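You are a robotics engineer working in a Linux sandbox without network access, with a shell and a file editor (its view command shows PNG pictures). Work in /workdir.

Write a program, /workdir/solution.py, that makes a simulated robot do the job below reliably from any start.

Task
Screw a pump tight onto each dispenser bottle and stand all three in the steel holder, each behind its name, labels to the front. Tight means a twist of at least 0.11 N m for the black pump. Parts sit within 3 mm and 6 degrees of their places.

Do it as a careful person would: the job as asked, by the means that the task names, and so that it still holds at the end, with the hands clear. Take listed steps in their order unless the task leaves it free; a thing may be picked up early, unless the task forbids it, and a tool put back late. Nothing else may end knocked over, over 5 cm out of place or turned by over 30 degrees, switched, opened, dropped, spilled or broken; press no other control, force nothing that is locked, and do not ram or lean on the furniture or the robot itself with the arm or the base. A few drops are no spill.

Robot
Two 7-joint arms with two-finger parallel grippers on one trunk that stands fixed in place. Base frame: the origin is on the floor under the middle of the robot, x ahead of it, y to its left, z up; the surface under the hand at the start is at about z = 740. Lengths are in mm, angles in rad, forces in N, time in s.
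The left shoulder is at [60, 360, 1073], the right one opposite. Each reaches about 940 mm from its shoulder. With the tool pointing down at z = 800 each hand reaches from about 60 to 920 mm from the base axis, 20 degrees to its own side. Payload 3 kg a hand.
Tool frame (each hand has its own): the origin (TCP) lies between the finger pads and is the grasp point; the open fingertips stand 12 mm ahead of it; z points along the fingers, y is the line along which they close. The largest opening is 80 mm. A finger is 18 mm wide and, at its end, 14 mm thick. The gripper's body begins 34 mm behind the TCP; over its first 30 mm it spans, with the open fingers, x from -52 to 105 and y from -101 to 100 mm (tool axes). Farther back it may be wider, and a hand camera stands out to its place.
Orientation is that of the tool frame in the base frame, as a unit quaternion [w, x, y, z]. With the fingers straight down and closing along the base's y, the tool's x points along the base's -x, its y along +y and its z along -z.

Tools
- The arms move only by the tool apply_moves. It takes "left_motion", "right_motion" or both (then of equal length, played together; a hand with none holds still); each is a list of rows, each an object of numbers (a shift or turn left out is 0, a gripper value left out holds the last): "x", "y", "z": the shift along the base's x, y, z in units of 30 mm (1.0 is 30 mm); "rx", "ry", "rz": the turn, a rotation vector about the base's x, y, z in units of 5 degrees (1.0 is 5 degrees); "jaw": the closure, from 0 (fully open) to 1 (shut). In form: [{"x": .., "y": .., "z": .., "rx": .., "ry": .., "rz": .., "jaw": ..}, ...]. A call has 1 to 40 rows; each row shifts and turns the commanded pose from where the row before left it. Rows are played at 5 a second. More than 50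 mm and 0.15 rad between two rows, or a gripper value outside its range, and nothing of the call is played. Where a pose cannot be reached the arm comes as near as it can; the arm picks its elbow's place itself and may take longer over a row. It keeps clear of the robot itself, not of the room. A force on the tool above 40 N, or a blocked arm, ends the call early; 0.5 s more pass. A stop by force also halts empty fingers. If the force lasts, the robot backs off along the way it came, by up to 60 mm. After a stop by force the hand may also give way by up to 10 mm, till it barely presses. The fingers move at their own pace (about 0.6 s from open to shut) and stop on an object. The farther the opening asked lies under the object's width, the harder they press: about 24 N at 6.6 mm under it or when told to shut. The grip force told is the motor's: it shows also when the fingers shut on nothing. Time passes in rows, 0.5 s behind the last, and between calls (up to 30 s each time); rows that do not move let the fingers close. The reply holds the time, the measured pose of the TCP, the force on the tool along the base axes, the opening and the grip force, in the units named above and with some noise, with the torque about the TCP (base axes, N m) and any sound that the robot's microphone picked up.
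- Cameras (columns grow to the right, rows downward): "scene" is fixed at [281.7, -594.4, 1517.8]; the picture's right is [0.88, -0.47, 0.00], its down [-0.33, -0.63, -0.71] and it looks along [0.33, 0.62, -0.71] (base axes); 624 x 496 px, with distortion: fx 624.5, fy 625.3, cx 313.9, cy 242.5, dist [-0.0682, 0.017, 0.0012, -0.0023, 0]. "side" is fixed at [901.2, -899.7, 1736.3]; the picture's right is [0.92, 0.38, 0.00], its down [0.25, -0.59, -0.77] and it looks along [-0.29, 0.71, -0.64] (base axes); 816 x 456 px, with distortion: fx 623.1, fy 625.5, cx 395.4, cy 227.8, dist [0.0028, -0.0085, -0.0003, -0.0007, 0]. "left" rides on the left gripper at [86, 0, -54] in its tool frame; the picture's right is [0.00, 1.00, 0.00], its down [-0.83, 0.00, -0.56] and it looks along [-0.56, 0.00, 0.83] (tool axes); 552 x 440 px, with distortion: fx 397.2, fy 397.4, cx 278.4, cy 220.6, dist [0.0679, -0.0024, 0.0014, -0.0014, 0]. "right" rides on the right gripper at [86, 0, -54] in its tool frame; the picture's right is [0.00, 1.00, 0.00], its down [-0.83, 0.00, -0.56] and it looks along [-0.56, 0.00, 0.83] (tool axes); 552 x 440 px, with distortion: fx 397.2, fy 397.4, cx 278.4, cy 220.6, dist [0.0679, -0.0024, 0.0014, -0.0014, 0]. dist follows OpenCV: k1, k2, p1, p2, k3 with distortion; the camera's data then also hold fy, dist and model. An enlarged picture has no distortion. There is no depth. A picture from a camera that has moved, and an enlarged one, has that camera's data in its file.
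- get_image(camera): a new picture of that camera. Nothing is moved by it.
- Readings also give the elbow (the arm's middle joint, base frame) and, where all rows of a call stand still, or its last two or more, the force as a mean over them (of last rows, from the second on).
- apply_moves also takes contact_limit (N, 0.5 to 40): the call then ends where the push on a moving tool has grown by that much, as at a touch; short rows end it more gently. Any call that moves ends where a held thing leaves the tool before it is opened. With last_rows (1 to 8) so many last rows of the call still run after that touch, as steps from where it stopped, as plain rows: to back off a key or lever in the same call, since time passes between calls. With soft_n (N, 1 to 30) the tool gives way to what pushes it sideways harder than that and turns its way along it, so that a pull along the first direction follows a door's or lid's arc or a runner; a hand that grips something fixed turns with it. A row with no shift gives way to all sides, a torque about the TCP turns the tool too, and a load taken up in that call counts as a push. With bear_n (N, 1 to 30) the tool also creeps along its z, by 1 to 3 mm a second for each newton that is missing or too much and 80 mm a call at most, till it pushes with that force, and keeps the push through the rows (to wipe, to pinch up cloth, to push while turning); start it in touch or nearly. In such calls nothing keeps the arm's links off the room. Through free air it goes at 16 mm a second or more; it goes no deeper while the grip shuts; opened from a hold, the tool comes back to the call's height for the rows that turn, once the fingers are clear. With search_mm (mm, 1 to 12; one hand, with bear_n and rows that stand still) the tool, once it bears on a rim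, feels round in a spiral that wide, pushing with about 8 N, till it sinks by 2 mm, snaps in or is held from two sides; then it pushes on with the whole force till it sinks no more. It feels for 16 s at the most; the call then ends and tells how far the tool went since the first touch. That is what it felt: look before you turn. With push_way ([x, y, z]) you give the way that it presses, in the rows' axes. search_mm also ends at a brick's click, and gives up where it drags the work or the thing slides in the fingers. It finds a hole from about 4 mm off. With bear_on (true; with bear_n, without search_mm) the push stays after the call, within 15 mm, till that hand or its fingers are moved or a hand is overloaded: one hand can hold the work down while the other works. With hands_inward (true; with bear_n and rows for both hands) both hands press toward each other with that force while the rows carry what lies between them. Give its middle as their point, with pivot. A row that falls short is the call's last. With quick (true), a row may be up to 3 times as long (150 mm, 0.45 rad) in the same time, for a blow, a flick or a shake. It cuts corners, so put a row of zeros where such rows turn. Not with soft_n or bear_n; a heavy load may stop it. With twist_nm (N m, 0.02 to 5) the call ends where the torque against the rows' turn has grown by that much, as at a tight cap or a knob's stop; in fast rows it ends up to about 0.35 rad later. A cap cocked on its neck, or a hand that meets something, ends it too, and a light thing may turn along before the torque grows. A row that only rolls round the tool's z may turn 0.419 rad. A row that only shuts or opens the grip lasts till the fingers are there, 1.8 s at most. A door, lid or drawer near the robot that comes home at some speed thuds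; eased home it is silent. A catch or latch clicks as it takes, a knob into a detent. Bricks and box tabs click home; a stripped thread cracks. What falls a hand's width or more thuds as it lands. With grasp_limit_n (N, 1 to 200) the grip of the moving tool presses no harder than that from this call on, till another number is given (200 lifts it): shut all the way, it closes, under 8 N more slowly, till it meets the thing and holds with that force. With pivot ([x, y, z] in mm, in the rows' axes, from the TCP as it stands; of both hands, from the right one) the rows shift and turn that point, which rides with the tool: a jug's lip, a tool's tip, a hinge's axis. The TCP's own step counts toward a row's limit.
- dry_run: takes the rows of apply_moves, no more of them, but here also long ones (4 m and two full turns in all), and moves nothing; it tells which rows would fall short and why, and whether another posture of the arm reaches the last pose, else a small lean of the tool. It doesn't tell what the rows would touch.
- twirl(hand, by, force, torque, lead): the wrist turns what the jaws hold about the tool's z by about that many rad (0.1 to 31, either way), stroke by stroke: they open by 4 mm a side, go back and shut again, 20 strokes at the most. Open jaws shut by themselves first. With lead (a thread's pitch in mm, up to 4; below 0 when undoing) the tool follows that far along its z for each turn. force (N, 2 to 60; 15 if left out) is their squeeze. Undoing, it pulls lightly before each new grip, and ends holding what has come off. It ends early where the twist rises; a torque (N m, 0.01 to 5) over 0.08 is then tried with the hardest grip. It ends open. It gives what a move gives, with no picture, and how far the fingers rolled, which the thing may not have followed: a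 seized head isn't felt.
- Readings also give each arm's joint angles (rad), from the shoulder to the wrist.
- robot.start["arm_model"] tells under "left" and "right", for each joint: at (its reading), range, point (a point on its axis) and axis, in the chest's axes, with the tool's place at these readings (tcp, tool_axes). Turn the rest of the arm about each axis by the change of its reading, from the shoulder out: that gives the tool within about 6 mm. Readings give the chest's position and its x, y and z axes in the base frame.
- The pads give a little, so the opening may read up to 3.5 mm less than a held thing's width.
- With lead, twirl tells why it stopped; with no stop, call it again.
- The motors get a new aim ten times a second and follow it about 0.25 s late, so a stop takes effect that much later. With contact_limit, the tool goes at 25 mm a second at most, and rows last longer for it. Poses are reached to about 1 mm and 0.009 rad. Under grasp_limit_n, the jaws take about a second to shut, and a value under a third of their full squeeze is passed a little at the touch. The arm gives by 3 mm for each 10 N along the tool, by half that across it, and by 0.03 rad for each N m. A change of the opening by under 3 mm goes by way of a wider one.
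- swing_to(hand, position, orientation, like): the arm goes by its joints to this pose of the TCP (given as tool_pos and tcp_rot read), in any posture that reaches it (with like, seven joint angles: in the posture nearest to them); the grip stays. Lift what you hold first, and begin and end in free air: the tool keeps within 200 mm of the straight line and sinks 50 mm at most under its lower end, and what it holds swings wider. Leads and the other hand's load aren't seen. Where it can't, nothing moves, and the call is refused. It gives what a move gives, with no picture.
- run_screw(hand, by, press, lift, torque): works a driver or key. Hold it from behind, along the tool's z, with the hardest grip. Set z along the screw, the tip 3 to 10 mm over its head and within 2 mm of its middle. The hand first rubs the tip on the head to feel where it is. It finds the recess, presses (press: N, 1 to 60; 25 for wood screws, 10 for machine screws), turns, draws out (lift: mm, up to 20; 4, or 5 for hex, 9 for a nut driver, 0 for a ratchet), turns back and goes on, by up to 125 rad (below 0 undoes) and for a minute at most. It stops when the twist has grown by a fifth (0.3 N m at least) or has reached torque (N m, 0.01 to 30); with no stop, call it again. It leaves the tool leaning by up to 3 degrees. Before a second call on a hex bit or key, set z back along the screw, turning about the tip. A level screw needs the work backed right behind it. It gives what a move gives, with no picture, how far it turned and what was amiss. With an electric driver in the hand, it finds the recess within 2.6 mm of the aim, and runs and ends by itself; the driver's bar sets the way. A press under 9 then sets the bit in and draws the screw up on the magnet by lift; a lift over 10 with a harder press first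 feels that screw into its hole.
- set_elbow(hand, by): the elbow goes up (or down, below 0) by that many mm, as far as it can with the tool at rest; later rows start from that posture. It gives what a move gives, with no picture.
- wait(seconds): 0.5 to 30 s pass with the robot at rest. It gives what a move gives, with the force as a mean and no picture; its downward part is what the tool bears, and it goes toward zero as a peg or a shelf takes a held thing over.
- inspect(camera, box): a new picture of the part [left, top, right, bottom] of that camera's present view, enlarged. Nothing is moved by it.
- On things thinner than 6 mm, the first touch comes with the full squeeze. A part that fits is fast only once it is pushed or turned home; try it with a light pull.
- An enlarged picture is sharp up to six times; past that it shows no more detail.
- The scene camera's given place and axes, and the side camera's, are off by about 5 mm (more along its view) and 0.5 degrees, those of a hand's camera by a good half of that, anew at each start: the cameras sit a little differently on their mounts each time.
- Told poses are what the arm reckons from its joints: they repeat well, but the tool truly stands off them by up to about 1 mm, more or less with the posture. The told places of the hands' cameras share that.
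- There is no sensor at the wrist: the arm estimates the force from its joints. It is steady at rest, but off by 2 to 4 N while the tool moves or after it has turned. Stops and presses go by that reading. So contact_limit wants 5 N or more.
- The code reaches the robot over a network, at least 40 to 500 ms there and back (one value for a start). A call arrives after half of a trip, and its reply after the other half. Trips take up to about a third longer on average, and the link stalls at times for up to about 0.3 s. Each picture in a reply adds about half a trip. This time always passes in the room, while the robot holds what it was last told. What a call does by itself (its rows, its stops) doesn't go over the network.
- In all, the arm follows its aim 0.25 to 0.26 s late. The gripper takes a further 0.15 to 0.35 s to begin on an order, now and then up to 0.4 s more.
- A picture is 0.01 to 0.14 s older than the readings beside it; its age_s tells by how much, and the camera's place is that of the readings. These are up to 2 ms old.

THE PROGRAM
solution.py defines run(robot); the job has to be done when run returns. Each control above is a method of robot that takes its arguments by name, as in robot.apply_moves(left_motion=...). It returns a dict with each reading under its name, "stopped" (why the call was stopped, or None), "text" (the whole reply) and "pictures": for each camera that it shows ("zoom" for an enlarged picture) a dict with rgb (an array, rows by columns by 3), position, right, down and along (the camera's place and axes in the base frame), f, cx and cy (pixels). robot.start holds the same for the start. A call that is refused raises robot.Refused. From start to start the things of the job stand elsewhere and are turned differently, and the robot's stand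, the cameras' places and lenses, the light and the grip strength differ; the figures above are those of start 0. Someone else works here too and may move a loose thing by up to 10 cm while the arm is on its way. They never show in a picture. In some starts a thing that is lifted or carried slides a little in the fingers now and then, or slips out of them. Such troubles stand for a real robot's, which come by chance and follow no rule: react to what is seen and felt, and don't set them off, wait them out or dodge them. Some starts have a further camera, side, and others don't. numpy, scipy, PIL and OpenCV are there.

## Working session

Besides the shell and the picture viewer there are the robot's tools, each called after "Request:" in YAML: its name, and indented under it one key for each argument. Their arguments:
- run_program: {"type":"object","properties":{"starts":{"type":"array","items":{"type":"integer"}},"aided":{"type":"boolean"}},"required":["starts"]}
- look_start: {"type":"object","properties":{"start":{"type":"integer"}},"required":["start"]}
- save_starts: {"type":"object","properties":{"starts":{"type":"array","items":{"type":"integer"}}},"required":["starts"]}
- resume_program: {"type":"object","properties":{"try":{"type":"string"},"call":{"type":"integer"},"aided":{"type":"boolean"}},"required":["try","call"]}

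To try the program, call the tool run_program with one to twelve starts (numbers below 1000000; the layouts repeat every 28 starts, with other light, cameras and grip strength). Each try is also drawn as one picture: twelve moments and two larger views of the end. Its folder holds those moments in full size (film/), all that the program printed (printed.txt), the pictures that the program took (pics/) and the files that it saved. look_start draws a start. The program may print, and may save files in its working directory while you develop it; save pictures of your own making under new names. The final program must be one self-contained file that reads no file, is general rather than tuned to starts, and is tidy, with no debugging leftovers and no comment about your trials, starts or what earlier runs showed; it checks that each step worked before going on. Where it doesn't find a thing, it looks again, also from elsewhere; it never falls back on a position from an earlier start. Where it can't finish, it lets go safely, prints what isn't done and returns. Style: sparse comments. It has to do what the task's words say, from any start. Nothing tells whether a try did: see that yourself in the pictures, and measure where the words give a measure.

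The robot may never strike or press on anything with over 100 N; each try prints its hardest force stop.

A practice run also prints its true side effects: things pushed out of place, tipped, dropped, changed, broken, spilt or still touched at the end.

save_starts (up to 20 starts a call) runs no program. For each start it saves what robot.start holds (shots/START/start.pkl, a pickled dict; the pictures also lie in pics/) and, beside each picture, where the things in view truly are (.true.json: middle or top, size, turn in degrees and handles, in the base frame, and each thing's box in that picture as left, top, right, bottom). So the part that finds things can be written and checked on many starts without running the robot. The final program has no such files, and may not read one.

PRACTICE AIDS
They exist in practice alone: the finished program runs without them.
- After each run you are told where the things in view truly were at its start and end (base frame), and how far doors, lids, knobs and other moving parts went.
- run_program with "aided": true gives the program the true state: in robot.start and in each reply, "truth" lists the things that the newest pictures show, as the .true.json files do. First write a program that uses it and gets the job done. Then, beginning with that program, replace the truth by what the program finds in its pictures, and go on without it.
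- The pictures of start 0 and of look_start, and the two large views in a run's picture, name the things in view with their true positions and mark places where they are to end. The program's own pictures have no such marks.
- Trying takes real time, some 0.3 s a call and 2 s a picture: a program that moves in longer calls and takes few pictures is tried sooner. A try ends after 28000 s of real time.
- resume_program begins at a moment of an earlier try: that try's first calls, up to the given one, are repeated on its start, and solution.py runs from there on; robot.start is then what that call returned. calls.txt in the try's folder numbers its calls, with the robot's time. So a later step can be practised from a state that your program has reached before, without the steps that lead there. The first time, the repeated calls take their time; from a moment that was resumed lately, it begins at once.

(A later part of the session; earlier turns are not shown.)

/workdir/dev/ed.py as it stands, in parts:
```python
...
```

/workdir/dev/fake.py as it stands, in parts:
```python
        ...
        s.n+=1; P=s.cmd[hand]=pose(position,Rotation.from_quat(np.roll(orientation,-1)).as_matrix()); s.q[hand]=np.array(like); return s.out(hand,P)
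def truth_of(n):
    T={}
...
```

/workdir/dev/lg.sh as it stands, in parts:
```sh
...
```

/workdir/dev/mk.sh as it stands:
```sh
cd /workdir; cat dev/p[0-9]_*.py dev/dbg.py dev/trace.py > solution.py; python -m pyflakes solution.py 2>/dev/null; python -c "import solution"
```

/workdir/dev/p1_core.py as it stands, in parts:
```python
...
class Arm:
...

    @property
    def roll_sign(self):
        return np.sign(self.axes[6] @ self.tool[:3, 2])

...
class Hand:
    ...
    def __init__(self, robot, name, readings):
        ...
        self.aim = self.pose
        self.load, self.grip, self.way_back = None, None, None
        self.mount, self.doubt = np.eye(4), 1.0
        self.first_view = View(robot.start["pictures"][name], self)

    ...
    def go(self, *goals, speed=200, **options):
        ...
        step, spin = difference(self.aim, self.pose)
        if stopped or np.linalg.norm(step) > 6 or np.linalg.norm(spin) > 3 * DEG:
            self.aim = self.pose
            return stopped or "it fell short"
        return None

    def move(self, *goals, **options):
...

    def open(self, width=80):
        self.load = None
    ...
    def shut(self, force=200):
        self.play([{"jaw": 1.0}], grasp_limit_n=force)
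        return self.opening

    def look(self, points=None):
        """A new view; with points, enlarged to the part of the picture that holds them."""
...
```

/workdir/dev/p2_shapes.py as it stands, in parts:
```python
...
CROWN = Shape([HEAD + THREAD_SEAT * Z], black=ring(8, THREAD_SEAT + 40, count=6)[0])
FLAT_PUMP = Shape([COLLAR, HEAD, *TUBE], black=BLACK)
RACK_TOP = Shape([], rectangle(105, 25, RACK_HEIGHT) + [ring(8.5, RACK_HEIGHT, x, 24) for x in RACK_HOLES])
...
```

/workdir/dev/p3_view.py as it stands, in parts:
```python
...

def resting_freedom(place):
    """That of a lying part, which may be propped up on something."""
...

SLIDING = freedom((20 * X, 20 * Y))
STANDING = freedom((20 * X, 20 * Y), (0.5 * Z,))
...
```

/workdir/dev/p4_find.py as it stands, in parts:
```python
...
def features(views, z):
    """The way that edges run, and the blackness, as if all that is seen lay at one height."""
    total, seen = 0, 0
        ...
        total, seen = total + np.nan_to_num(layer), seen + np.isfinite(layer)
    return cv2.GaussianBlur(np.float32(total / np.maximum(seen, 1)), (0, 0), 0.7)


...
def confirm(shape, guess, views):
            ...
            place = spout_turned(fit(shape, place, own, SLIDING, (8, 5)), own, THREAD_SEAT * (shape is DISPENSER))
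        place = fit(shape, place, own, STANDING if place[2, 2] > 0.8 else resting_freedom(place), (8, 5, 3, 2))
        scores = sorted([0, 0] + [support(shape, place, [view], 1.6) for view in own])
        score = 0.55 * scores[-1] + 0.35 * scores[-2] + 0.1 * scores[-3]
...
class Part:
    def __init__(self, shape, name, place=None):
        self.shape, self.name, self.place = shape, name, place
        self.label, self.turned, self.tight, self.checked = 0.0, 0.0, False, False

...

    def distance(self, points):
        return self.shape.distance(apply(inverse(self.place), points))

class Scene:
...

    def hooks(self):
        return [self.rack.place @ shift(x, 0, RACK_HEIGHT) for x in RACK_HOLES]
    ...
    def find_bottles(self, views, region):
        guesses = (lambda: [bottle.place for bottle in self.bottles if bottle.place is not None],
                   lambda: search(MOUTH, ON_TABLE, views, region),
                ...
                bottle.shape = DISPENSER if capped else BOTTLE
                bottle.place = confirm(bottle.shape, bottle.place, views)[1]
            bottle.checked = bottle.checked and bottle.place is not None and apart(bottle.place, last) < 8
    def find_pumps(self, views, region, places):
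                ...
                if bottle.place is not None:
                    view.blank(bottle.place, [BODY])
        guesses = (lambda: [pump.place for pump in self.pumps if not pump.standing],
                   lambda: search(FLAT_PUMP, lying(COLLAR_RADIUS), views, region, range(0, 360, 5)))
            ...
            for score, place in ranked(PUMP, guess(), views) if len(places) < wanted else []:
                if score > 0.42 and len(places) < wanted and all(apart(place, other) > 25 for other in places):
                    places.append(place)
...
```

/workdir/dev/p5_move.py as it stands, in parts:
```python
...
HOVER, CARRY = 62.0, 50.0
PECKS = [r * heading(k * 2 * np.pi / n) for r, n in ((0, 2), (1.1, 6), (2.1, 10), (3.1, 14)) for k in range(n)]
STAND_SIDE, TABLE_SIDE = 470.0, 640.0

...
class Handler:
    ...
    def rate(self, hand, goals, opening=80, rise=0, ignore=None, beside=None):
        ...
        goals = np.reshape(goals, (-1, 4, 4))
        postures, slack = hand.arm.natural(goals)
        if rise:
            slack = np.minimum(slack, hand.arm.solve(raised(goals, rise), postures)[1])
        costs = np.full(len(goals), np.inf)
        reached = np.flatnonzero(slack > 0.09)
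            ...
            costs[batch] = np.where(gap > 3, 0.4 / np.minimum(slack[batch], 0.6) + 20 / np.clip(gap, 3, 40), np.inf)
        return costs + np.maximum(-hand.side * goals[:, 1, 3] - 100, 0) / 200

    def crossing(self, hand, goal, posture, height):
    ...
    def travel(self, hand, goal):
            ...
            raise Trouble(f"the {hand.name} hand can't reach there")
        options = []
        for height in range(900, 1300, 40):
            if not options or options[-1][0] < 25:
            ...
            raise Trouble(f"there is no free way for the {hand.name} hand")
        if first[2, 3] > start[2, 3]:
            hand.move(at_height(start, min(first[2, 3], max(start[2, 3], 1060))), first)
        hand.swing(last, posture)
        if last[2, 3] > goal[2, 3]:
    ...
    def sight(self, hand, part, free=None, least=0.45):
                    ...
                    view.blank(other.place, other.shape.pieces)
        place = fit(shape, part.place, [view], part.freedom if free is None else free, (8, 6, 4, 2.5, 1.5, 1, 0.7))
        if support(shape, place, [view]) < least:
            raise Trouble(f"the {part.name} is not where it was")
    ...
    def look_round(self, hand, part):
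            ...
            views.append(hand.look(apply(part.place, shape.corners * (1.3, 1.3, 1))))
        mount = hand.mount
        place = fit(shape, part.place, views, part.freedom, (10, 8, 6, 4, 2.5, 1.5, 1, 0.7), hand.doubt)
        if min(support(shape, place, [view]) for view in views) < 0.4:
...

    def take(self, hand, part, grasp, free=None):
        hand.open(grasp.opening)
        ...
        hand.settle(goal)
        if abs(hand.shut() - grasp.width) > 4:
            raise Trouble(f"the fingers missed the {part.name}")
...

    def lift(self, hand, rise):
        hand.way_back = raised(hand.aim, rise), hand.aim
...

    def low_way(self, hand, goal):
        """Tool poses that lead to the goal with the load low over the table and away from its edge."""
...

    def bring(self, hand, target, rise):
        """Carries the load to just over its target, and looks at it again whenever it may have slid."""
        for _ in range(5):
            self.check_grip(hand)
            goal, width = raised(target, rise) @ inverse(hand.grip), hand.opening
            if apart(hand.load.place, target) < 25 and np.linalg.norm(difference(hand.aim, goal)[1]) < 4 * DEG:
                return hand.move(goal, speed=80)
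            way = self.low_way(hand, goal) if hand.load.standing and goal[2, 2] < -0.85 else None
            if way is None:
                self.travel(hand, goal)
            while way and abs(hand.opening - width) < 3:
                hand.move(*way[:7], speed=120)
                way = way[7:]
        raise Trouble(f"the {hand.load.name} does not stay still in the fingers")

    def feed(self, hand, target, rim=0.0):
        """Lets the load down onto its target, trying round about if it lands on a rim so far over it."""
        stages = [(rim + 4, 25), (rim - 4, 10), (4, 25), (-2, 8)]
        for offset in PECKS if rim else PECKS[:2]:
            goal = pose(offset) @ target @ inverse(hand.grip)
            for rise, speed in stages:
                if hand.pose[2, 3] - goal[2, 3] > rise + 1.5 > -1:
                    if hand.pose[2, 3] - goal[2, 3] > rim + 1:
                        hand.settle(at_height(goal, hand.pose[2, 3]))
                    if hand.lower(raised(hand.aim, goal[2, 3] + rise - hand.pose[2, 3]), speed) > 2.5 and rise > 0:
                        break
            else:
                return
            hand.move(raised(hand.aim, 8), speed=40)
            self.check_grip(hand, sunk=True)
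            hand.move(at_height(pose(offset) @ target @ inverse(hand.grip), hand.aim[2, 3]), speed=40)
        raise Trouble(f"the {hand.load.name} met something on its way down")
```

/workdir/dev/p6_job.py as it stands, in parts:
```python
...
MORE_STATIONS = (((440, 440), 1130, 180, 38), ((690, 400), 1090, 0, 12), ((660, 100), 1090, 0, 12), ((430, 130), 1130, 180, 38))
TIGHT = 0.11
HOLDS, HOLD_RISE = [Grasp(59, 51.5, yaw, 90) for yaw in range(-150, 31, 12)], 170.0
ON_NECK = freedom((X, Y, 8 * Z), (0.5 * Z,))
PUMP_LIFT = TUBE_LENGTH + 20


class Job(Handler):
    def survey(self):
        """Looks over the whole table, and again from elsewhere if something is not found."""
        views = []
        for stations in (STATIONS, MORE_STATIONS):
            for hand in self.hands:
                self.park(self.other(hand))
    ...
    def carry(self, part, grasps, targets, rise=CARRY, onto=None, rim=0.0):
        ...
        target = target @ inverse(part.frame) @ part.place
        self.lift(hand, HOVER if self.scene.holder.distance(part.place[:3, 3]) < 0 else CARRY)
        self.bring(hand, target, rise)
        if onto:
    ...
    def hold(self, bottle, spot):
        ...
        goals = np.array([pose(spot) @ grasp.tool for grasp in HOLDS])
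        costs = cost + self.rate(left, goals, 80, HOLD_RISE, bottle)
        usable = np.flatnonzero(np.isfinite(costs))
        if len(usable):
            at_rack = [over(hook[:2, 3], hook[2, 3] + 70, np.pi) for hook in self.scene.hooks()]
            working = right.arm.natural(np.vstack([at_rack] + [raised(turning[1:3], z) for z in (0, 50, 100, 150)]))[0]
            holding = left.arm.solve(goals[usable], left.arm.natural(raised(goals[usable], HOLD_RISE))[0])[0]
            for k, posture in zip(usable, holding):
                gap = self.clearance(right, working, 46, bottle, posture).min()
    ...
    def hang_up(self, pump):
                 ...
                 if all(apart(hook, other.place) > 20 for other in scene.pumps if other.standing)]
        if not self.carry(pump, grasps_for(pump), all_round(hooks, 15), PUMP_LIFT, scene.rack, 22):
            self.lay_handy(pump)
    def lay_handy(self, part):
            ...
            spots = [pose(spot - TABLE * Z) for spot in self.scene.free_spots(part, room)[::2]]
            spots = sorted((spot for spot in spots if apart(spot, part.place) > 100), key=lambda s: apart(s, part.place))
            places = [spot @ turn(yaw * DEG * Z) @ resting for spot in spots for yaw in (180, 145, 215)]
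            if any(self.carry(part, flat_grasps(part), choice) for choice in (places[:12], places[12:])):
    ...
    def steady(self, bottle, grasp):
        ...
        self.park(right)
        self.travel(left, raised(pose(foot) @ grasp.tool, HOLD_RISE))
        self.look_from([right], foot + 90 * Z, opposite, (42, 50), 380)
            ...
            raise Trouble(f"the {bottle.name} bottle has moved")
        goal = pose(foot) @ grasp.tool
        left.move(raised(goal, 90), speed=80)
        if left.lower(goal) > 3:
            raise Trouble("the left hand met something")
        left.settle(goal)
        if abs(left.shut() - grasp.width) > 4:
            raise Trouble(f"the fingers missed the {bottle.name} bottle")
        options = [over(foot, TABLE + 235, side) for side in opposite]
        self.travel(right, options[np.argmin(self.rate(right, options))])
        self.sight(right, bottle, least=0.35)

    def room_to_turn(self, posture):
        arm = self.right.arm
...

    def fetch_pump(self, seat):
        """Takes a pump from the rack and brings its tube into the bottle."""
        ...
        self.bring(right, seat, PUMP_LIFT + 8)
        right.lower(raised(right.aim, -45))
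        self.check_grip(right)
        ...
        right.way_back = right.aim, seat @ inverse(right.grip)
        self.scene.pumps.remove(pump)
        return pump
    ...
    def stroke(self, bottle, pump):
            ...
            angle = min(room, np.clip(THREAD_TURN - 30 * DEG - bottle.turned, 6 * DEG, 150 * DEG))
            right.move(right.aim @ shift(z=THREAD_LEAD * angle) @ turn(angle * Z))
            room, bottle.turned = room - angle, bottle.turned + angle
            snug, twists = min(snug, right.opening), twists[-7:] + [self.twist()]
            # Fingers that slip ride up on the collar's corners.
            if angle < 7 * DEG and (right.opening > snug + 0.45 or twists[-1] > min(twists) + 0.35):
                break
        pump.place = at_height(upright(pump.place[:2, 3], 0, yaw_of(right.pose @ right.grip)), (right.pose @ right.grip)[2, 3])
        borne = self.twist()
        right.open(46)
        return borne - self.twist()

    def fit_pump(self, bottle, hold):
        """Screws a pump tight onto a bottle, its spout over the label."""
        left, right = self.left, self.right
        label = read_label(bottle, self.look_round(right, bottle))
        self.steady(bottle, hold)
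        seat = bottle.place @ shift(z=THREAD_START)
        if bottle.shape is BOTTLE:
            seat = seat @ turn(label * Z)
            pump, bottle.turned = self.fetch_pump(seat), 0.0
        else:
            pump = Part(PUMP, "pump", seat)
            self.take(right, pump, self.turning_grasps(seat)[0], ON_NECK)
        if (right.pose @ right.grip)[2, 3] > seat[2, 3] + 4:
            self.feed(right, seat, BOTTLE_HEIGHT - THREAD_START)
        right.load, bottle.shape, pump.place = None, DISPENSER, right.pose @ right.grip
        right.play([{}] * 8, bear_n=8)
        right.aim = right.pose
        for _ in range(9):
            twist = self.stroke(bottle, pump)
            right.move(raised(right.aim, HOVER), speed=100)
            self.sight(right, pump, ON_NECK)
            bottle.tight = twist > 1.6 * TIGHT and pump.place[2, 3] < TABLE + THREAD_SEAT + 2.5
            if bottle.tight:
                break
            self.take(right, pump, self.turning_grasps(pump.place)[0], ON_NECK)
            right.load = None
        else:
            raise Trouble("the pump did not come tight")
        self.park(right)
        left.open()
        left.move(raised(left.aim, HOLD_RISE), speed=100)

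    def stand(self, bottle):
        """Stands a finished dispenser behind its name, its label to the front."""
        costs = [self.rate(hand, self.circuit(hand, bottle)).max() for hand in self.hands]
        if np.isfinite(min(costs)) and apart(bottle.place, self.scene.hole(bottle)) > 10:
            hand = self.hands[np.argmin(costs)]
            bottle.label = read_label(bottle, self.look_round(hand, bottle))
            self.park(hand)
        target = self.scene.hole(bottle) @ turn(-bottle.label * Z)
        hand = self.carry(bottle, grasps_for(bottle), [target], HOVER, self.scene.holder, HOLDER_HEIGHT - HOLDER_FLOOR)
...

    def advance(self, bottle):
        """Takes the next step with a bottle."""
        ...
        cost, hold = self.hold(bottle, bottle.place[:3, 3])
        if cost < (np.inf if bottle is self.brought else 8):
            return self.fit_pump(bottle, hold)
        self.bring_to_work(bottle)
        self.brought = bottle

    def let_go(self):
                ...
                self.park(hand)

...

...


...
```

View /workdir/dev/m.jpg

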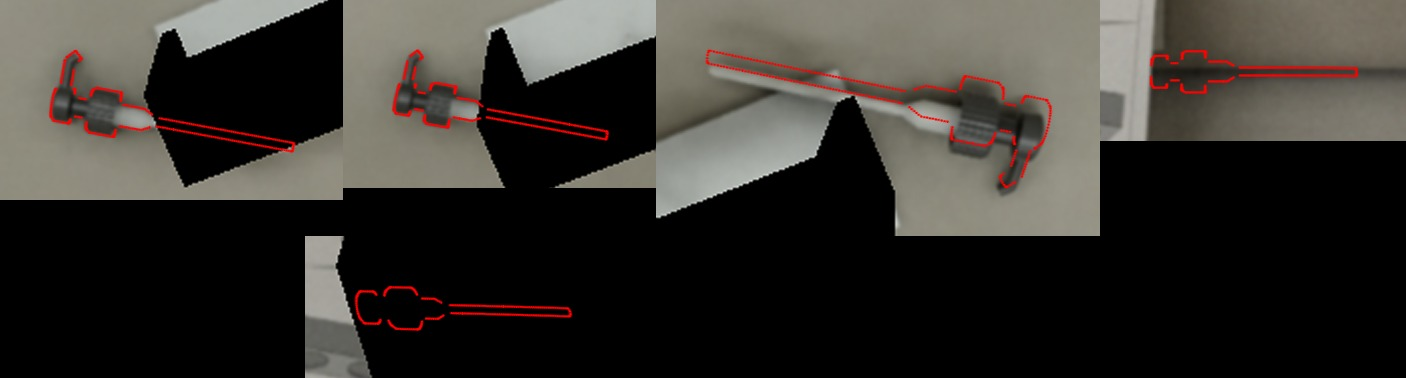

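```bash
cd /workdir/dev; export OMP_NUM_THREADS=1 OPENBLAS_NUM_THREADS=1; python - <<'E'
from ed import *
sub('p4_find.py','''    return cv2.GaussianBlur(np.float32(total / np.maximum(seen, 1)), (0, 0), 0.7)
''','''    layer = cv2.GaussianBlur(np.float32(total / np.maximum(seen, 1)), (0, 0), 0.7)
    layer[..., 2] = ndimage.white_tophat(layer[..., 2], 19)
    return layer
''')
sub('p4_find.py','''The way that edges run, and the blackness,''','''The way that edges run, and small black spots,''')
sub('p4_find.py','''[support(shape, place, [view], 1.6) for view in own])''','''[support(PUMP_TOP if shape is PUMP else shape, place, [view], 1.6) for view in own])''')
sub('p2_shapes.py','FLAT_PUMP = Shape([COLLAR, HEAD, *TUBE], black=BLACK)','FLAT_PUMP = Shape([COLLAR, HEAD, TUBE[1], lathed((3, -55), (3, -26))], black=BLACK)')
E
cat > v.py <<'E'
from lib import *
import lib,re
_r=ranked; last=[]
def rk(s,g,v):
    r=_r(s,g,v)
    if s is PUMP and r: last[:]=r; print('   ',' '.join(f'{a:.2f}{b[:3,3].round()}{bearing(b[:,2])/DEG:.0f}/{np.arcsin(b[2,2])/DEG:.0f}' for a,b in r[:4]),flush=True)
    return r
lib.ranked=rk
for d in sys.argv[1:]:
    V,tr,H=load('/workdir/runs/'+d,list(range(2,10)))
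    print(d,[(t['centre'],t['yaw']) for t in {tuple(t['centre']):t for t in tr+sum([v.truth or [] for v in V],[])}.values() if 'pump' in t['name'] and t['tilt']>45])
    S=Scene(); S.update(V)
E
(python v.py 024_start5 024_start26 024_start2 024_start7 024_start0 016_start22 016_start23 > /tmp/a.txt 2>&1 &); timeout 570 python v.py 017_start{38,39,40,43,47,49,55}; sleep 20; cat /tmp/a.txt; python - <<'E'
from fake import *
print([n for n in range(28) if any(t['tilt']>45 for t in truth_of(n) if 'leaf' not in t['name'])],[n for n in range(28) if any(t['tilt']>45 for t in truth_of(n) if 'dispenser' in t['name'])])
E
```

```text
017_start38 []
017_start39 [([514.0, -269.0, 752.0], 133.0)]
    0.72[ 534. -235.  757.]43/-0 0.72[ 534. -235.  757.]43/-0 0.35[ 570. -241.  753.]94/-4 0.34[ 568. -237.  756.]96/-1
017_start40 [([631.0, -47.0, 752.0], 96.0)]
    0.61[673. -32. 753.]7/2 0.61[673. -32. 753.]7/2 0.29[722. -31. 754.]-176/-1 0.26[724. -25. 756.]-162/-1
017_start43 [([408.0, -348.0, 752.0], 109.0)]
    0.67[ 440. -327.  757.]20/0 0.29[ 443. -295.  753.]-79/3 0.22[503. 268. 756.]54/0 0.22[ 476. -332.  755.]146/1
017_start47 [([620.0, -420.0, 752.0], 85.0)]
    0.59[ 657. -412.  755.]-5/-2 0.26[630.  79. 752.]152/2 0.24[ 703. -413.  754.]-177/-1 0.24[598.  87. 754.]49/1
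017_start49 [([653.0, 103.0, 752.0], -78.0)]
    0.65[616.  82. 757.]-167/1 0.64[616.  82. 757.]-167/1 0.31[597.  57. 758.]72/-1 0.30[597.  56. 757.]72/-1
017_start55 []
024_start5 [([693.0, -390.0, 752.0], -12.0)]
    0.57[ 701. -432.  757.]-101/-1 0.24[910. 344. 755.]-1/-0 0.23[ 669. -449.  758.]12/-1 0.18[ 723. -464.  756.]140/2
024_start26 [([470.0, 111.0, 753.0], 79.0)]
    0.49[510. 112. 756.]-11/-1 0.41[516. 111. 757.]-11/-0 0.32[534.  86. 754.]104/2 0.29[547.  79. 755.]95/0
024_start2 [([426.0, -382.0, 756.0], 174.0)]
    0.51[ 419. -343.  757.]85/0 0.31[ 425. -319.  758.]85/-1 0.20[ 424. -284.  755.]-93/1 0.18[462. 339. 755.]59/0
024_start7 [([484.0, -389.0, 754.0], 116.0)]
    0.46[ 442. -387.  757.]160/1 0.29[ 435. -354.  755.]-94/1 0.23[221.  50. 757.]96/2 0.21[221. 189. 756.]-97/-0
024_start0 [([588.0, -18.0, 752.0], 61.0)]
    0.65[634. -32. 753.]-29/2 0.65[634. -32. 753.]-29/2 0.31[656. -27. 756.]-139/1 0.22[638. -69. 755.]79/-2
016_start22 [([697.0, -338.0, 752.0], -58.0)]
    0.48[ 667. -367.  756.]-150/3 0.22[ 638. -353.  756.]-100/-1 0.20[795. 427. 756.]45/-1 0.17[689.   2. 753.]8/-1
[0, 2, 3, 4, 5, 7, 8, 9, 11, 12, 13, 14, 15, 16, 18, 19, 21, 22, 23, 24, 26] []
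```

```bash
cd /workdir/dev; export OMP_NUM_THREADS=1 OPENBLAS_NUM_THREADS=1; bash lg.sh -a ../runs/024_start26/log.txt | sed -n '/^hang_up #758/,$p' | cut -c1-140 | head -32; cat > v.py <<'E'
from lib import *
V,_,H=load('/workdir/runs/024_start26',[203,204,205,214,223,232])
tile([img(v.image) for v in V],1700)
E
python v.py
```

```text
hang_up #758 v204 pump(512.4,112.8,754.3 82.7 t89.5)
 plan=> None 
 lay_handy #758 v204 pump(512.4,112.8,754.3 82.7 t89.5)
  plan=> [R,G(z-110 yaw180 lean-90),(560.6,-239.1,755.6 145.0 t90.0)] 3s
  sight=> v204 pump(520.0,112.1,752.1 68.7 t88.1) 0.90 TRUE[470, 111, 753] 79 t90 
!! #769 v206 sup 0.02 the pump does not sit right in the fingers
hang_up #794 v214 pump(518.2,111.5,753.7 32.9 t85.1)
 plan=> None 
 lay_handy #794 v214 pump(518.2,111.5,753.7 32.9 t85.1)
  plan=> [R,G(z-110 yaw180 lean-90),(560.6,-239.1,755.6 145.0 t90.0)] 
  sight=> v214 pump(519.6,111.5,753.5 40.6 t86.2) 0.88 TRUE[470, 110, 753] 79 t90 
      off #802 right [ 0.66 -0.07  4.88] [0.03 0.11 0.07] [ 0.97  0.69 -0.01  1.98 -0.12  0.44  1.25]
      off #803 right [ 0.93 -0.07  6.88] [0.04 0.26 0.09] [ 0.96  0.69 -0.01  1.98 -0.12  0.45  1.25]
!! #803 v215 sup 0.88 the right hand did not get through: it fell short
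      off #805 right [-1.3 -0.6 -7.1] [-0.23  0.02 -0.01] [ 0.95  0.37  0.01  2.03 -0.09  0.72  1.22]
hang_up #826 v223 pump(518.5,111.2,754.6 63.7 t84.5)
 plan=> None 
 lay_handy #826 v223 pump(518.5,111.2,754.6 63.7 t84.5)
  plan=> [R,G(z-111 yaw0 lean110),(473.3,-289.7,755.6 180.0 t90.0)] 3s
  sight=> v223 pump(512.3,113.3,751.7 60.3 t82.7) 0.90 TRUE[470, 110, 753] 79 t90 
!! #833 v224 sup 0.90 the fingers met something at the pump
hang_up #856 v232 pump(512.0,112.5,753.5 61.2 t84.6)
 plan=> None 
 lay_handy #856 v232 pump(512.0,112.5,753.5 61.2 t84.6)
  plan=> [R,G(z-110 yaw180 lean-90),(560.6,-239.1,755.6 145.0 t90.0)] 
  sight=> v232 pump(510.7,113.3,754.7 61.9 t85.4) 0.76 TRUE[470, 110, 753] 79 t90 
!! #863 v233 sup 0.76 the fingers met something at the pump
hang_up #886 v241 pump(511.8,112.6,753.8 60.2 t85.0)
 plan=> None 
 lay_handy #886 v241 pump(511.8,112.6,753.8 60.2 t85.0)
  plan=> [R,G(z-110 yaw180 lean-90),(560.6,-239.1,755.6 145.0 t90.0)] 3s
  sight=> v241 pump(511.8,113.2,753.4 57.8 t86.0) 0.75 TRUE[470, 110, 753] 79 t90 
```

View /workdir/dev/m.jpg

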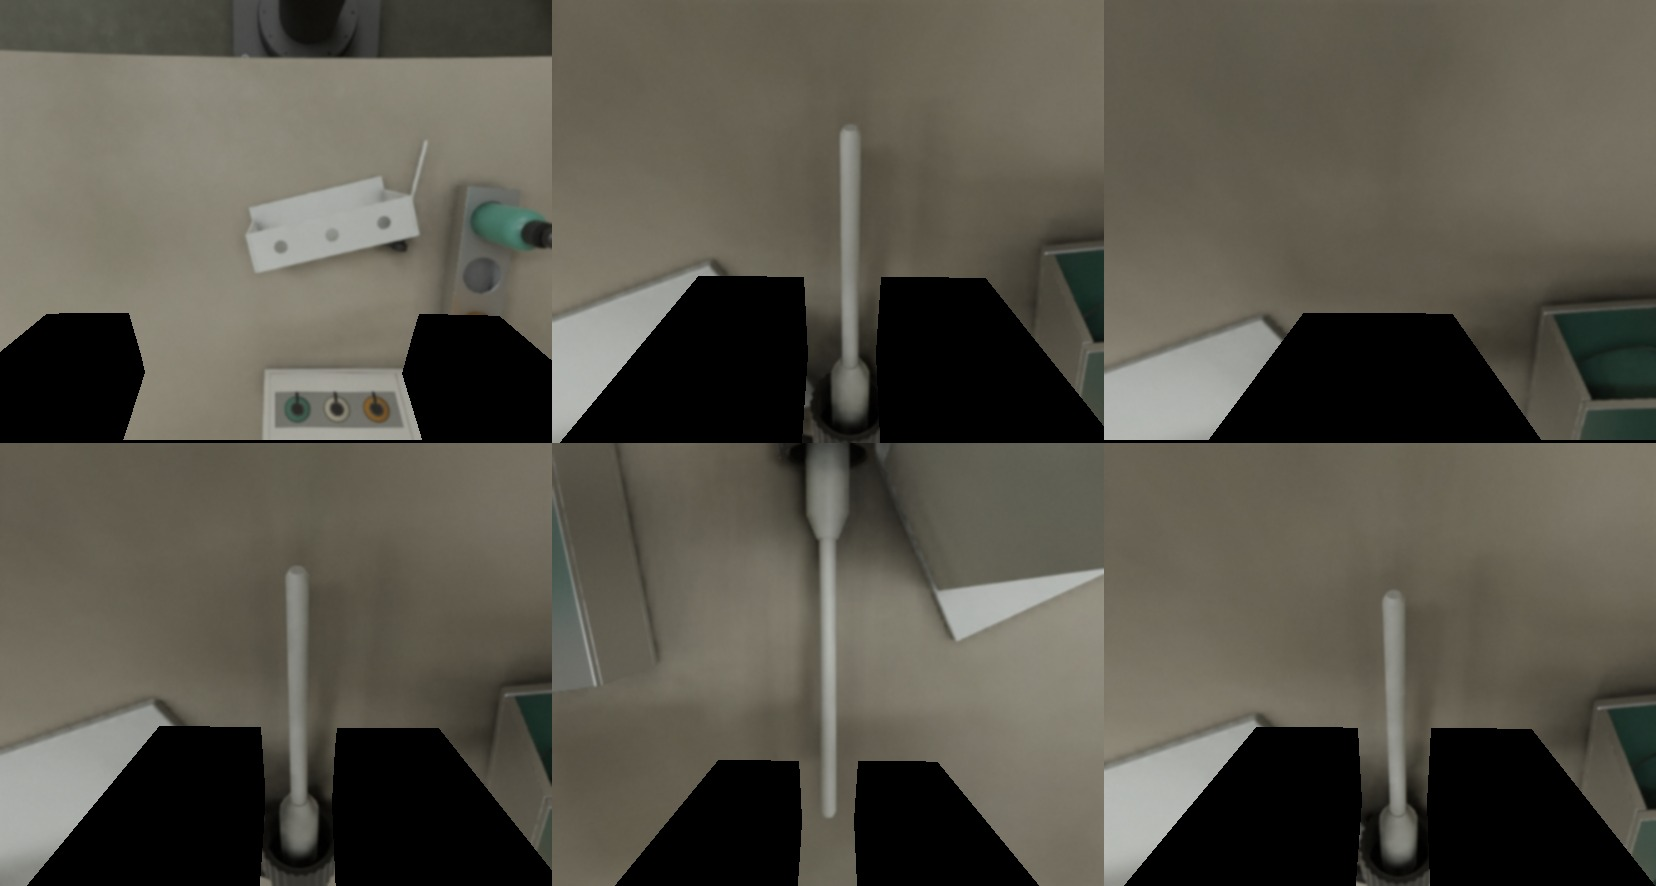

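```bash
cd /workdir/dev; export OMP_NUM_THREADS=1 OPENBLAS_NUM_THREADS=1; python - <<'E'
from ed import *
# ---- core
sub('p1_core.py','''        if stopped or np.linalg.norm(step) > 6 or np.linalg.norm(spin) > 3 * DEG:
            self.aim = self.pose
            return stopped or "it fell short"
        return None
''','''        if np.linalg.norm(step) > 10 or np.linalg.norm(spin) > 4 * DEG:
            stopped = stopped or "it fell short"
        if stopped or np.linalg.norm(step) > 2 and self.read("grip_force") < 5:
            self.aim = self.pose
        return stopped
''')
sub('p1_core.py','''        self.load, self.grip, self.way_back = None, None, None
''','''        self.load, self.grip, self.width = None, None, 0.0
        self.way_back, self.way_out = [], []
''')
sub('p1_core.py','''        self.play([{"jaw": 1.0}], grasp_limit_n=force)
        return self.opening
''','''        self.play([{"jaw": 1.0}], grasp_limit_n=force)
        self.width = self.opening
        return self.width
''')
sub('p1_core.py','''    def open(self, width=80):''','''    def sink(self, z, speed=25):
        return self.lower(raised(self.aim, z - self.pose[2, 3]), speed) if self.pose[2, 3] > z + 1 else 0.0

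    def open(self, width=80):''')
# ---- view / find
between('p3_view.py','def resting_freedom','SLIDING =','''def lying_freedom(place, *shifts):
    return freedom((20 * X, 20 * Y, *shifts), (0.5 * Z, 0.3 * place[:3, 2]))


''')
sub('p4_find.py','resting_freedom(place), (8','lying_freedom(place, 2 * Z), (8')
between('p4_find.py','''    @property
    def freedom''','    def distance','')
sub('p4_find.py','''self.label, self.turned, self.tight, self.checked = 0.0, 0.0, False, False''','''self.label, self.turned, self.setbacks = None, 0.0, 0
        self.tight, self.checked = False, False''')
sub('p4_find.py','''    def distance(self, points):
        return self.shape''','''    def rested(self, floor=TABLE):
        """Its pose, made exactly upright or level on a floor."""
        axis = Z if self.standing else unit(self.place[:3, 2] * (1, 1, 0))
        height = 0 if self.standing else COLLAR_RADIUS if self.shape is PUMP else BOTTLE_RADIUS
        return at_height(nudged(self.place, 0, np.cross(self.place[:3, 2], axis)), floor + height)

    def distance(self, points):
        return self.shape''')
sub('p4_find.py','''    def hooks(self):''','''    def floor(self, part):
        return TABLE + HOLDER_FLOOR * (part.standing and self.holder.distance(at_height(part.place, TABLE + 20)[:3, 3]) < 0)

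    def hooks(self):''')
sub('p4_find.py','[bottle.place for bottle in self.bottles if bottle.place is not None],','[bottle.rested(self.floor(bottle)) for bottle in self.bottles if bottle.place is not None],')
sub('p4_find.py','confirm(bottle.shape, bottle.place, views)[1]','confirm(bottle.shape, bottle.rested(self.floor(bottle)), views)[1]')
sub('p4_find.py','view.blank(bottle.place, [BODY])','view.blank(bottle.place, bottle.shape.pieces)')
sub('p4_find.py','[pump.place for pump in self.pumps if not','[pump.rested() for pump in self.pumps if not')
sub('p4_find.py','score > 0.42 and len(places) < wanted and all(apart(place, other) > 25 for other in places)','score > 0.38 and len(places) < wanted and all(apart(place, other) > 40 for other in places)')
# ---- move
sub('p5_move.py','for r, n in ((0, 2), (1.1, 6), (2.1, 10), (3.1, 14))','for r, n in ((0, 1), (1, 6), (2, 12))')
sub('p5_move.py','STAND_SIDE, TABLE_SIDE = 470.0, 640.0','STAND_SIDE, TABLE_SIDE, FAR_SIDE = 470.0, 640.0, 235.0')
sub('p5_move.py','''for hand in self.hands]

    def other''','''for hand in self.hands]
        # After a setback, chance has a say among the ways to do a step.
        self.chance, self.variety = np.random.default_rng(), 0

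    def other''')
between('p5_move.py','''        postures, slack = hand.arm.natural(goals)
        if rise:''','''        costs = np.full(len(goals), np.inf)''','''        postures, slack = hand.arm.natural(raised(goals, rise))
        slack[-hand.side * goals[:, 1, 3] > FAR_SIDE] = -1
        reached = np.flatnonzero(slack > 0.09)
        postures[reached], lower = hand.arm.solve(goals[reached], postures[reached])
        slack[reached] = np.minimum(slack[reached], lower)
''')
sub('p5_move.py','''        return costs + np.maximum(-hand.side * goals[:, 1, 3] - 100, 0) / 200
''','''        costs += np.maximum(-hand.side * goals[:, 1, 3] - 100, 0) / 200
        return costs + self.variety * self.chance.random(len(goals))
''')
between('p5_move.py','''        options = []
        for height in range(900''','''        if first[2, 3] > start''','''        for _ in range(2):
            options = []
            for height in range(900, 1300, 40):
                if not options or options[-1][0] < 25:
                    options.append(self.crossing(hand, goal, posture, height))
            gap, (first, last), like = max(options, key=lambda option: option[0])
            if gap > 3:
                break
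            hand.readings.update(self.robot.set_elbow(hand=hand.name, by=150))
        else:
            raise Trouble(f"there is no free way for the {hand.name} hand")
''')
sub('p5_move.py','hand.swing(last, posture)','hand.swing(last, like)')
sub('p5_move.py','''        place = fit(shape, part.place, [view], part.freedom if free is None else free, (8, 6, 4, 2.5, 1.5, 1, 0.7))
''','''        if free is None:
            free = STANDING if shape in (HOLDER, RACK) else SLIDING if part.standing else lying_freedom(part.place)
        place = fit(shape, part.place, [view], free, (8, 6, 4, 2.5, 1.5, 1, 0.7))
''')
sub('p5_move.py','''        mount = hand.mount
        place = fit(shape, part.place, views, part.freedom, (10,''','''        mount, place = hand.mount, part.place
        if shape is not BOTTLE:
            place = spout_turned(fit(shape, place, views, SLIDING), views, THREAD_SEAT * (shape is DISPENSER))
        place = fit(shape, place, views, SLIDING if shape is BOTTLE else STANDING, (10,''')
sub('p5_move.py','''    def take(self, hand, part, grasp, free=None):''','''    def take(self, hand, part, grasp, free=None, force=200):''')
sub('p5_move.py','''abs(hand.shut() - grasp.width)''','''abs(hand.shut(force) - grasp.width)''')
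between('p5_move.py','    def lift(self','    def low_way','''    def lift(self, hand, rise, speed=80):
        hand.way_back = raised(hand.aim, rise), hand.aim
        hand.move(hand.way_back[0], speed=speed)

    def check_grip(self, hand):
        """Measures how the load sits in the fingers now, if it hangs where the camera sees it well."""
        part, (across, closing, along) = hand.load, hand.pose[:3, :3].T
        if hand.opening < 2:
            raise Trouble(f"the {part.name} slipped out of the fingers")
        part.place = hand.pose @ hand.grip
        if part.standing and along[2] < -0.85:
            free = freedom((2 * across, 0.7 * closing, 3 * along), (2 * DEG * across, 4 * DEG * closing))
            view, guesses = hand.look(), [part.place]
            if abs(hand.opening - hand.width) > 3:
                guesses = [raised(part.place, -slid) for slid in (14, 22, 30)]
            places = [fit(part.shape, guess, [view], free, (8, 6, 4, 2.5, 1.5, 1, 0.7), about=hand.pose)
                      for guess in guesses]
            part.place = max(places + guesses, key=lambda place: support(part.shape, place, [view]))
        hand.grip, hand.width = inverse(hand.pose) @ part.place, hand.opening

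''')
between('p5_move.py','    def bring(self',None,'''    def bring(self, hand, target, rise):
        """Carries the load to just over its target; looks at it there, and whenever it is felt to slide."""
        for _ in range(4):
            goal = raised(target, rise) @ inverse(hand.grip)
            way = self.low_way(hand, goal) if hand.load.standing and goal[2, 2] < -0.85 else None
            if way is None:
                self.travel(hand, goal)
            while way and abs(hand.opening - hand.width) < 3:
                hand.move(*way[:7], speed=120)
                way = way[7:]
            self.check_grip(hand)
            if not way:
                return hand.move(raised(target, rise) @ inverse(hand.grip), speed=80)
        raise Trouble(f"the {hand.load.name} does not stay still in the fingers")

    def peck(self, hand, target, rim, play):
        """Takes the load past a rim that it meets so far over its target, trying round about if it lands on it."""
        goal = target @ inverse(hand.grip)
        if hand.lower(raised(goal, rim + 7)) > 2:
            hand.move(raised(hand.aim, 6), speed=40)
        for offset in PECKS:
            above = at_height(pose(play * offset) @ goal, hand.pose[2, 3])
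            hand.move(nudged(hand.aim, difference(hand.pose, above)[0], 0 * Z), speed=60)
            hand.settle(above, play / 5)
            if hand.sink(goal[2, 3] + rim - 6, 10) < 3 and hand.sink(goal[2, 3] + 6) < rim / 2:
                return
            hand.move(at_height(hand.aim, max(hand.pose[2, 3], goal[2, 3] + rim) + 7), speed=60)
        raise Trouble(f"the {hand.load.name} met something on its way down")

    def feed(self, hand, target, rim=0.0):
        """Lets the load down onto its target."""
        if hand.load.shape is PUMP and hand.load.standing:
            self.peck(hand, raised(target, 85), rim + TUBE_LENGTH - 85, 6.0)
            hand.way_back = hand.aim, target @ inverse(hand.grip)
        goal = target @ inverse(hand.grip)
        if rim:
            self.peck(hand, target, rim, 1.5)
        if rim or hand.lower(raised(goal, 8)) < 3:
            hand.sink(goal[2, 3] - 4, 8)
''')
# ---- job
sub('p6_job.py','ON_NECK = freedom((X, Y, 8 * Z), (0.5 * Z,))','BACK_OFF = shift(z=-35)\nON_NECK = freedom((X, Y, 8 * Z))')
sub('p6_job.py','TIGHT = 0.11','TIGHT, TURNING_GRIP = 0.11, 30')
sub('p6_job.py','''        self.lift(hand, HOVER if self.scene.holder.distance(part.place[:3, 3]) < 0 else CARRY)
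''','''        self.lift(hand, *(HOVER, 20) if self.scene.floor(part) > TABLE else (CARRY,))
''')
sub('p6_job.py','''        costs = cost + self.rate(left, goals, 80, HOLD_RISE, bottle)
        usable = np.flatnonzero(np.isfinite(costs))
        if len(usable):
''','''        costs = cost + self.rate(left, goals @ BACK_OFF, 80, HOLD_RISE, bottle)
        usable = np.flatnonzero(np.isfinite(costs))
        if len(usable):
            costs[usable] = np.maximum(costs[usable], cost + self.rate(left, goals[usable], 80, 0, bottle))
''')
sub('p6_job.py','''            holding = left.arm.solve(goals[usable], left.arm.natural(raised(goals[usable], HOLD_RISE))[0])[0]
''','''            above = left.arm.natural(raised(goals[usable] @ BACK_OFF, HOLD_RISE))[0]
            holding = left.arm.solve(goals[usable], above)[0]
''')
sub('p6_job.py','PUMP_LIFT, scene.rack, 22):','PUMP_LIFT):')
sub('p6_job.py','''            spots = sorted((spot for spot in spots if apart(spot, part.place) > 100), key=lambda s: apart(s, part.place))
''','''            spots = sorted((spot for spot in spots if apart(spot, part.place) > 60), key=lambda s: apart(s, HANDY))
''')
sub('p6_job.py','PUMP_LIFT = TUBE','HANDY = shift(520, -120)\nPUMP_LIFT = TUBE')
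between('p6_job.py','''        self.travel(left, raised(pose(foot) @ grasp.tool, HOLD_RISE))''','''        left.settle(goal)''','''        goal = pose(foot) @ grasp.tool
        self.travel(left, raised(goal @ BACK_OFF, HOLD_RISE))
        self.look_from([right], foot + 90 * Z, opposite, (42, 50), 380)
        self.sight(right, bottle, freedom((2 * X, 2 * Y)), 0.35)
        if np.linalg.norm(bottle.place[:3, 3] - foot) > 4:
            raise Trouble(f"the {bottle.name} bottle has moved")
        left.move(raised(goal @ BACK_OFF, 90), speed=80)
        if left.lower(goal @ BACK_OFF) > 3:
            raise Trouble("the left hand met something")
        left.way_out = [goal @ BACK_OFF, raised(goal @ BACK_OFF, HOLD_RISE)]
        left.move(goal, speed=40)
''')
between('p6_job.py','''        right.lower(raised(right.aim, -45))''','''        self.scene.pumps.remove(pump)''','''        self.feed(right, seat, NECK_RIM)
''')
sub('p6_job.py','PUMP_LIFT = TUBE_LENGTH + 20','PUMP_LIFT, NECK_RIM = TUBE_LENGTH + 20, BOTTLE_HEIGHT - THREAD_START')
sub('p6_job.py','''            right.move(right.aim @ shift(z=THREAD_LEAD * angle) @ turn(angle * Z))
            room, bottle.turned = room - angle, bottle.turned + angle
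''','''            room, bottle.turned = room - angle, bottle.turned + angle
            right.move(right.aim @ shift(z=THREAD_LEAD * angle) @ turn(angle * Z))
''')
sub('p6_job.py','''        pump.place = at_height(upright(pump.place[:2, 3], 0, yaw_of(right.pose @ right.grip)), (right.pose @ right.grip)[2, 3])
        borne = self.twist()
''','''        held, borne = right.pose @ right.grip, self.twist()
        pump.place = upright(pump.place[:2, 3], held[2, 3], yaw_of(held))
''')
between('p6_job.py','    def fit_pump','    def advance','''    def fit_pump(self, bottle, hold):
        """Screws a pump tight onto a bottle, its spout over the label."""
        right = self.right
        views = self.look_round(right, bottle)
        if bottle.shape is BOTTLE:
            label = read_label(bottle, views)
            self.steady(bottle, hold)
            pump, bottle.turned = self.fetch_pump(bottle.place @ shift(z=THREAD_START) @ turn(label * Z)), 0.0
        else:
            place = fit(PUMP_TOP, bottle.place @ shift(z=THREAD_START), views, ON_NECK, (10, 8, 6, 4, 2))
            pump = Part(PUMP, "pump", fit(PUMP_TOP, spout_turned(place, views), views, STANDING))
            self.steady(bottle, hold)
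            self.take_collar(pump)
        right.load, pump.place = None, right.pose @ right.grip
        bottle.shape, bottle.place = DISPENSER, upright(bottle.place[:2, 3], TABLE, yaw_of(pump.place))
        on_rim = pump.place[2, 3] > TABLE + THREAD_START + NECK_RIM / 2
        right.play([{}] * 8, bear_n=8, **{"search_mm": 4} if on_rim else {})
        right.aim = right.pose
        for _ in range(9):
            twist = self.stroke(bottle, pump)
            right.move(raised(right.aim, HOVER), speed=100)
            if twist > 1.8 * TIGHT:
                self.sight(right, pump, ON_NECK)
                bottle.tight = pump.place[2, 3] < TABLE + THREAD_SEAT + 2
            if bottle.tight:
                return self.let_go()
            self.take_collar(pump)
        raise Trouble("the pump did not come tight")

    def examine(self, bottle):
        """Looks at a finished dispenser from all sides, and tells whether it stands right in the holder."""
        costs = [self.rate(hand, self.circuit(hand, bottle)).max() for hand in self.hands]
        if np.isfinite(min(costs)):
            hand = self.hands[np.argmin(costs)]
            views = self.look_round(hand, bottle)
            if bottle.label is None:
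                bottle.label = read_label(bottle, views)
            self.park(hand)
        if bottle.label is not None:
            step, spin = difference(self.scene.hole(bottle), bottle.place @ turn(bottle.label * Z))
            bottle.checked = np.linalg.norm(step) < 5 and np.linalg.norm(spin) < 3.5 * DEG
        return bottle.checked

    def stand(self, bottle):
        """Stands a finished dispenser behind its name, its label to the front."""
        if self.examine(bottle):
            return
        targets = [] if bottle.label is None else [self.scene.hole(bottle) @ turn(-bottle.label * Z)]
        hand = self.carry(bottle, grasps_for(bottle), targets, HOVER, self.scene.holder, HOLDER_HEIGHT - HOLDER_FLOOR)
        if not hand:
            return self.bring_to_work(bottle)
        self.sight(hand, bottle, least=0.3)
        self.sight(hand, self.scene.holder, least=0.2)
        self.park(hand)
        self.examine(bottle)

''')
sub('p6_job.py','''    def fetch_pump(self''','''    def take_collar(self, pump):
        grasps = self.turning_grasps(pump.place)
        if not grasps:
            raise Trouble("the pump is out of reach")
        self.take(self.right, pump, grasps[0], ON_NECK, TURNING_GRIP)
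        self.right.load = None

    def fetch_pump(self''')
sub('p6_job.py','''        if cost < (np.inf if bottle is self.brought else 8):
            return self.fit_pump(bottle, hold)
''','''        if cost < (np.inf if bottle is self.brought or bottle.shape is DISPENSER else 8):
            return self.fit_pump(bottle, hold)
''')
between('p6_job.py','    def let_go',None,'''    def let_go(self):
        """Puts back what the hands hold and brings them clear."""
        for hand in (self.right, self.left):
            if hand.load and hand.opening > 2:
                with contextlib.suppress(Trouble, self.robot.Refused):
                    self.travel(hand, hand.way_back[0])
                    hand.lower(hand.way_back[1])
            hand.open(hand.opening + 16 if hand.opening < 36 else 46 if hand.opening < 48 else 80)
            way, hand.way_out = hand.way_out, []
            hand.go(*way or [raised(hand.aim, np.clip(1000 - hand.aim[2, 3], 0, 160))], speed=80)
            with contextlib.suppress(Trouble, self.robot.Refused):
                self.park(hand)

    def to_do(self):
        """The unfinished bottles: one that is begun first, then the one nearest to the middle."""
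        return sorted((bottle for bottle in self.scene.bottles if not bottle.checked),
                      key=lambda b: (b.setbacks // 3, b.shape is BOTTLE, b is not self.brought,
                                     np.inf if b.place is None else b.place[1, 3]))

    def work(self):
        for _ in range(MOST_STEPS):
            bottle = (self.to_do() or self.scene.bottles)[0]
            try:
                self.survey()
                bottle = (self.to_do() or [None])[0]
                if not bottle or bottle.setbacks >= MOST_SETBACKS:
                    return
                self.variety = bottle.setbacks
                for hand in self.hands:
                    if hand.doubt == 1:
                        self.true_up(hand)
                if not self.scene.names:
                    self.read_holder()
                self.advance(bottle)
                bottle.setbacks = 0
            except (Trouble, self.robot.Refused) as trouble:
                print(f"Trying again: {trouble}.")
                bottle.setbacks += 1
                self.brought = self.brought if bottle.setbacks < 2 else None
                self.let_go()


def run(robot):
    job = Job(robot)
    job.work()
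    for bottle in job.to_do():
        print(f"Not done: the {bottle.name} bottle "
              + ("does not stand right in the holder." if bottle.tight else "has no tight pump and is not in the holder."))
''')
sub('p6_job.py','''class Job(Handler):
''','''class Job(Handler):
    def __init__(self, robot):
        super().__init__(robot)
        self.brought = None

''')
sub('p6_job.py','TIGHT, TURNING','MOST_STEPS, MOST_SETBACKS = 45, 6\nTIGHT, TURNING')
# ---- tools
sub('fake.py','def truth_of','''    def set_elbow(s,hand,by):
        h=getattr(s.job,hand); q,sl=h.arm.natural(s.cmd[hand])
        if sl[0]>0 and abs(q[0,6]-s.q[hand][6])<2: s.q[hand]=q[0]
        return s.out(hand,s.cmd[hand])
def truth_of''')
sub('plan_test.py','def take(s,h,p,g,free=None): s.robot.width=g.width; _take(s,h,p,g,free)','def take(s,h,p,g,*a): s.robot.width=g.width; _take(s,h,p,g,*a)')
sub('plan_test.py',"    hand.doubt=.2\n","    hand.doubt=.2\n    if part.place[2,3]==747: LOG.append('v')\n")
sub('plan_test.py',"import lib\n","import lib\nlib.MOST_STEPS=18\n")
sub('trace.py',"    if isinstance(a,np.ndarray) and a.shape==(4,4): return","    if isinstance(a,np.ndarray) and a.shape==(4,4) and abs(a[2,2])<.1: return f'({a[0,3]:.1f},{a[1,3]:.1f},{a[2,3]:.1f} ax{bearing(a[:,2])/DEG:.1f} roll{bearing(-a[2])/DEG:.0f})'\n    if isinstance(a,np.ndarray) and a.shape==(4,4): return")
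sub('trace.py',"_tw=Job.twist","_sk=Hand.sink\ndef _sink(s,z,*a):\n    r=_sk(s,z,*a)\n    if r>3: print(f'    landed #{SPY.n} {r:.1f} at {s.pose[:3,3]}',_tr(s.load))\n    return r\nHand.sink=_sink\nMOST_STEPS=16\n_tw=Job.twist")
E
bash mk.sh; (python plan_test.py $(seq 0 2 27) > /tmp/a.txt 2>&1 &); (python plan_test.py $(seq 1 2 27) > /tmp/b.txt 2>&1 &) ; sleep 300; cat /tmp/a.txt /tmp/b.txt
```

```text
0 DONE 62s 469 shaL (540,-69,18) shaL v conL ^67 (540,-97,6) conL v pumR90 shoL (567,-69,-6) shoL v
2 DONE 85s 506 shaL (380,-41,-78) shaL v conL (380,-97,-6) conL v pum- pumR110 LAID pumR90 shoL (460,152,-102) shoL v
4 DONE 62s 454 (432,233,-66) shaL v shoL (487,-41,6) shoL v pumR65 conL (460,-69,-6) conL v
1 DONE 74s 430 shaL (460,41,-102) shaL v shoL (487,97,-66) shoL v conL (487,124,-102) conL v
3 DONE 67s 479 shaL ^67 (407,-69,18) shaL v shoL ^81 (433,-69,6) shoL v pumR75 conL ^157 (433,-69,6) conL v
5 DONE 92s 481 shaL (513,-41,-6) shaR v conL (513,97,-102) conL v pumR65 shoL (487,97,-102) shoL v
```

```bash
cd /workdir/dev; cat > x_hang.py <<'E'

def _adv(s,b):
    l=[p for p in s.scene.pumps if not p.standing]
    if l: return s.hang_up(l[0])
    for b in s.scene.bottles: b.checked=True
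    raise SystemError('done')
Job.advance=_adv; Job.read_holder=lambda s:None; MOST_STEPS=4
E
bash mk.sh; cat x_hang.py >> ../solution.py
```

```text
(no output)
```

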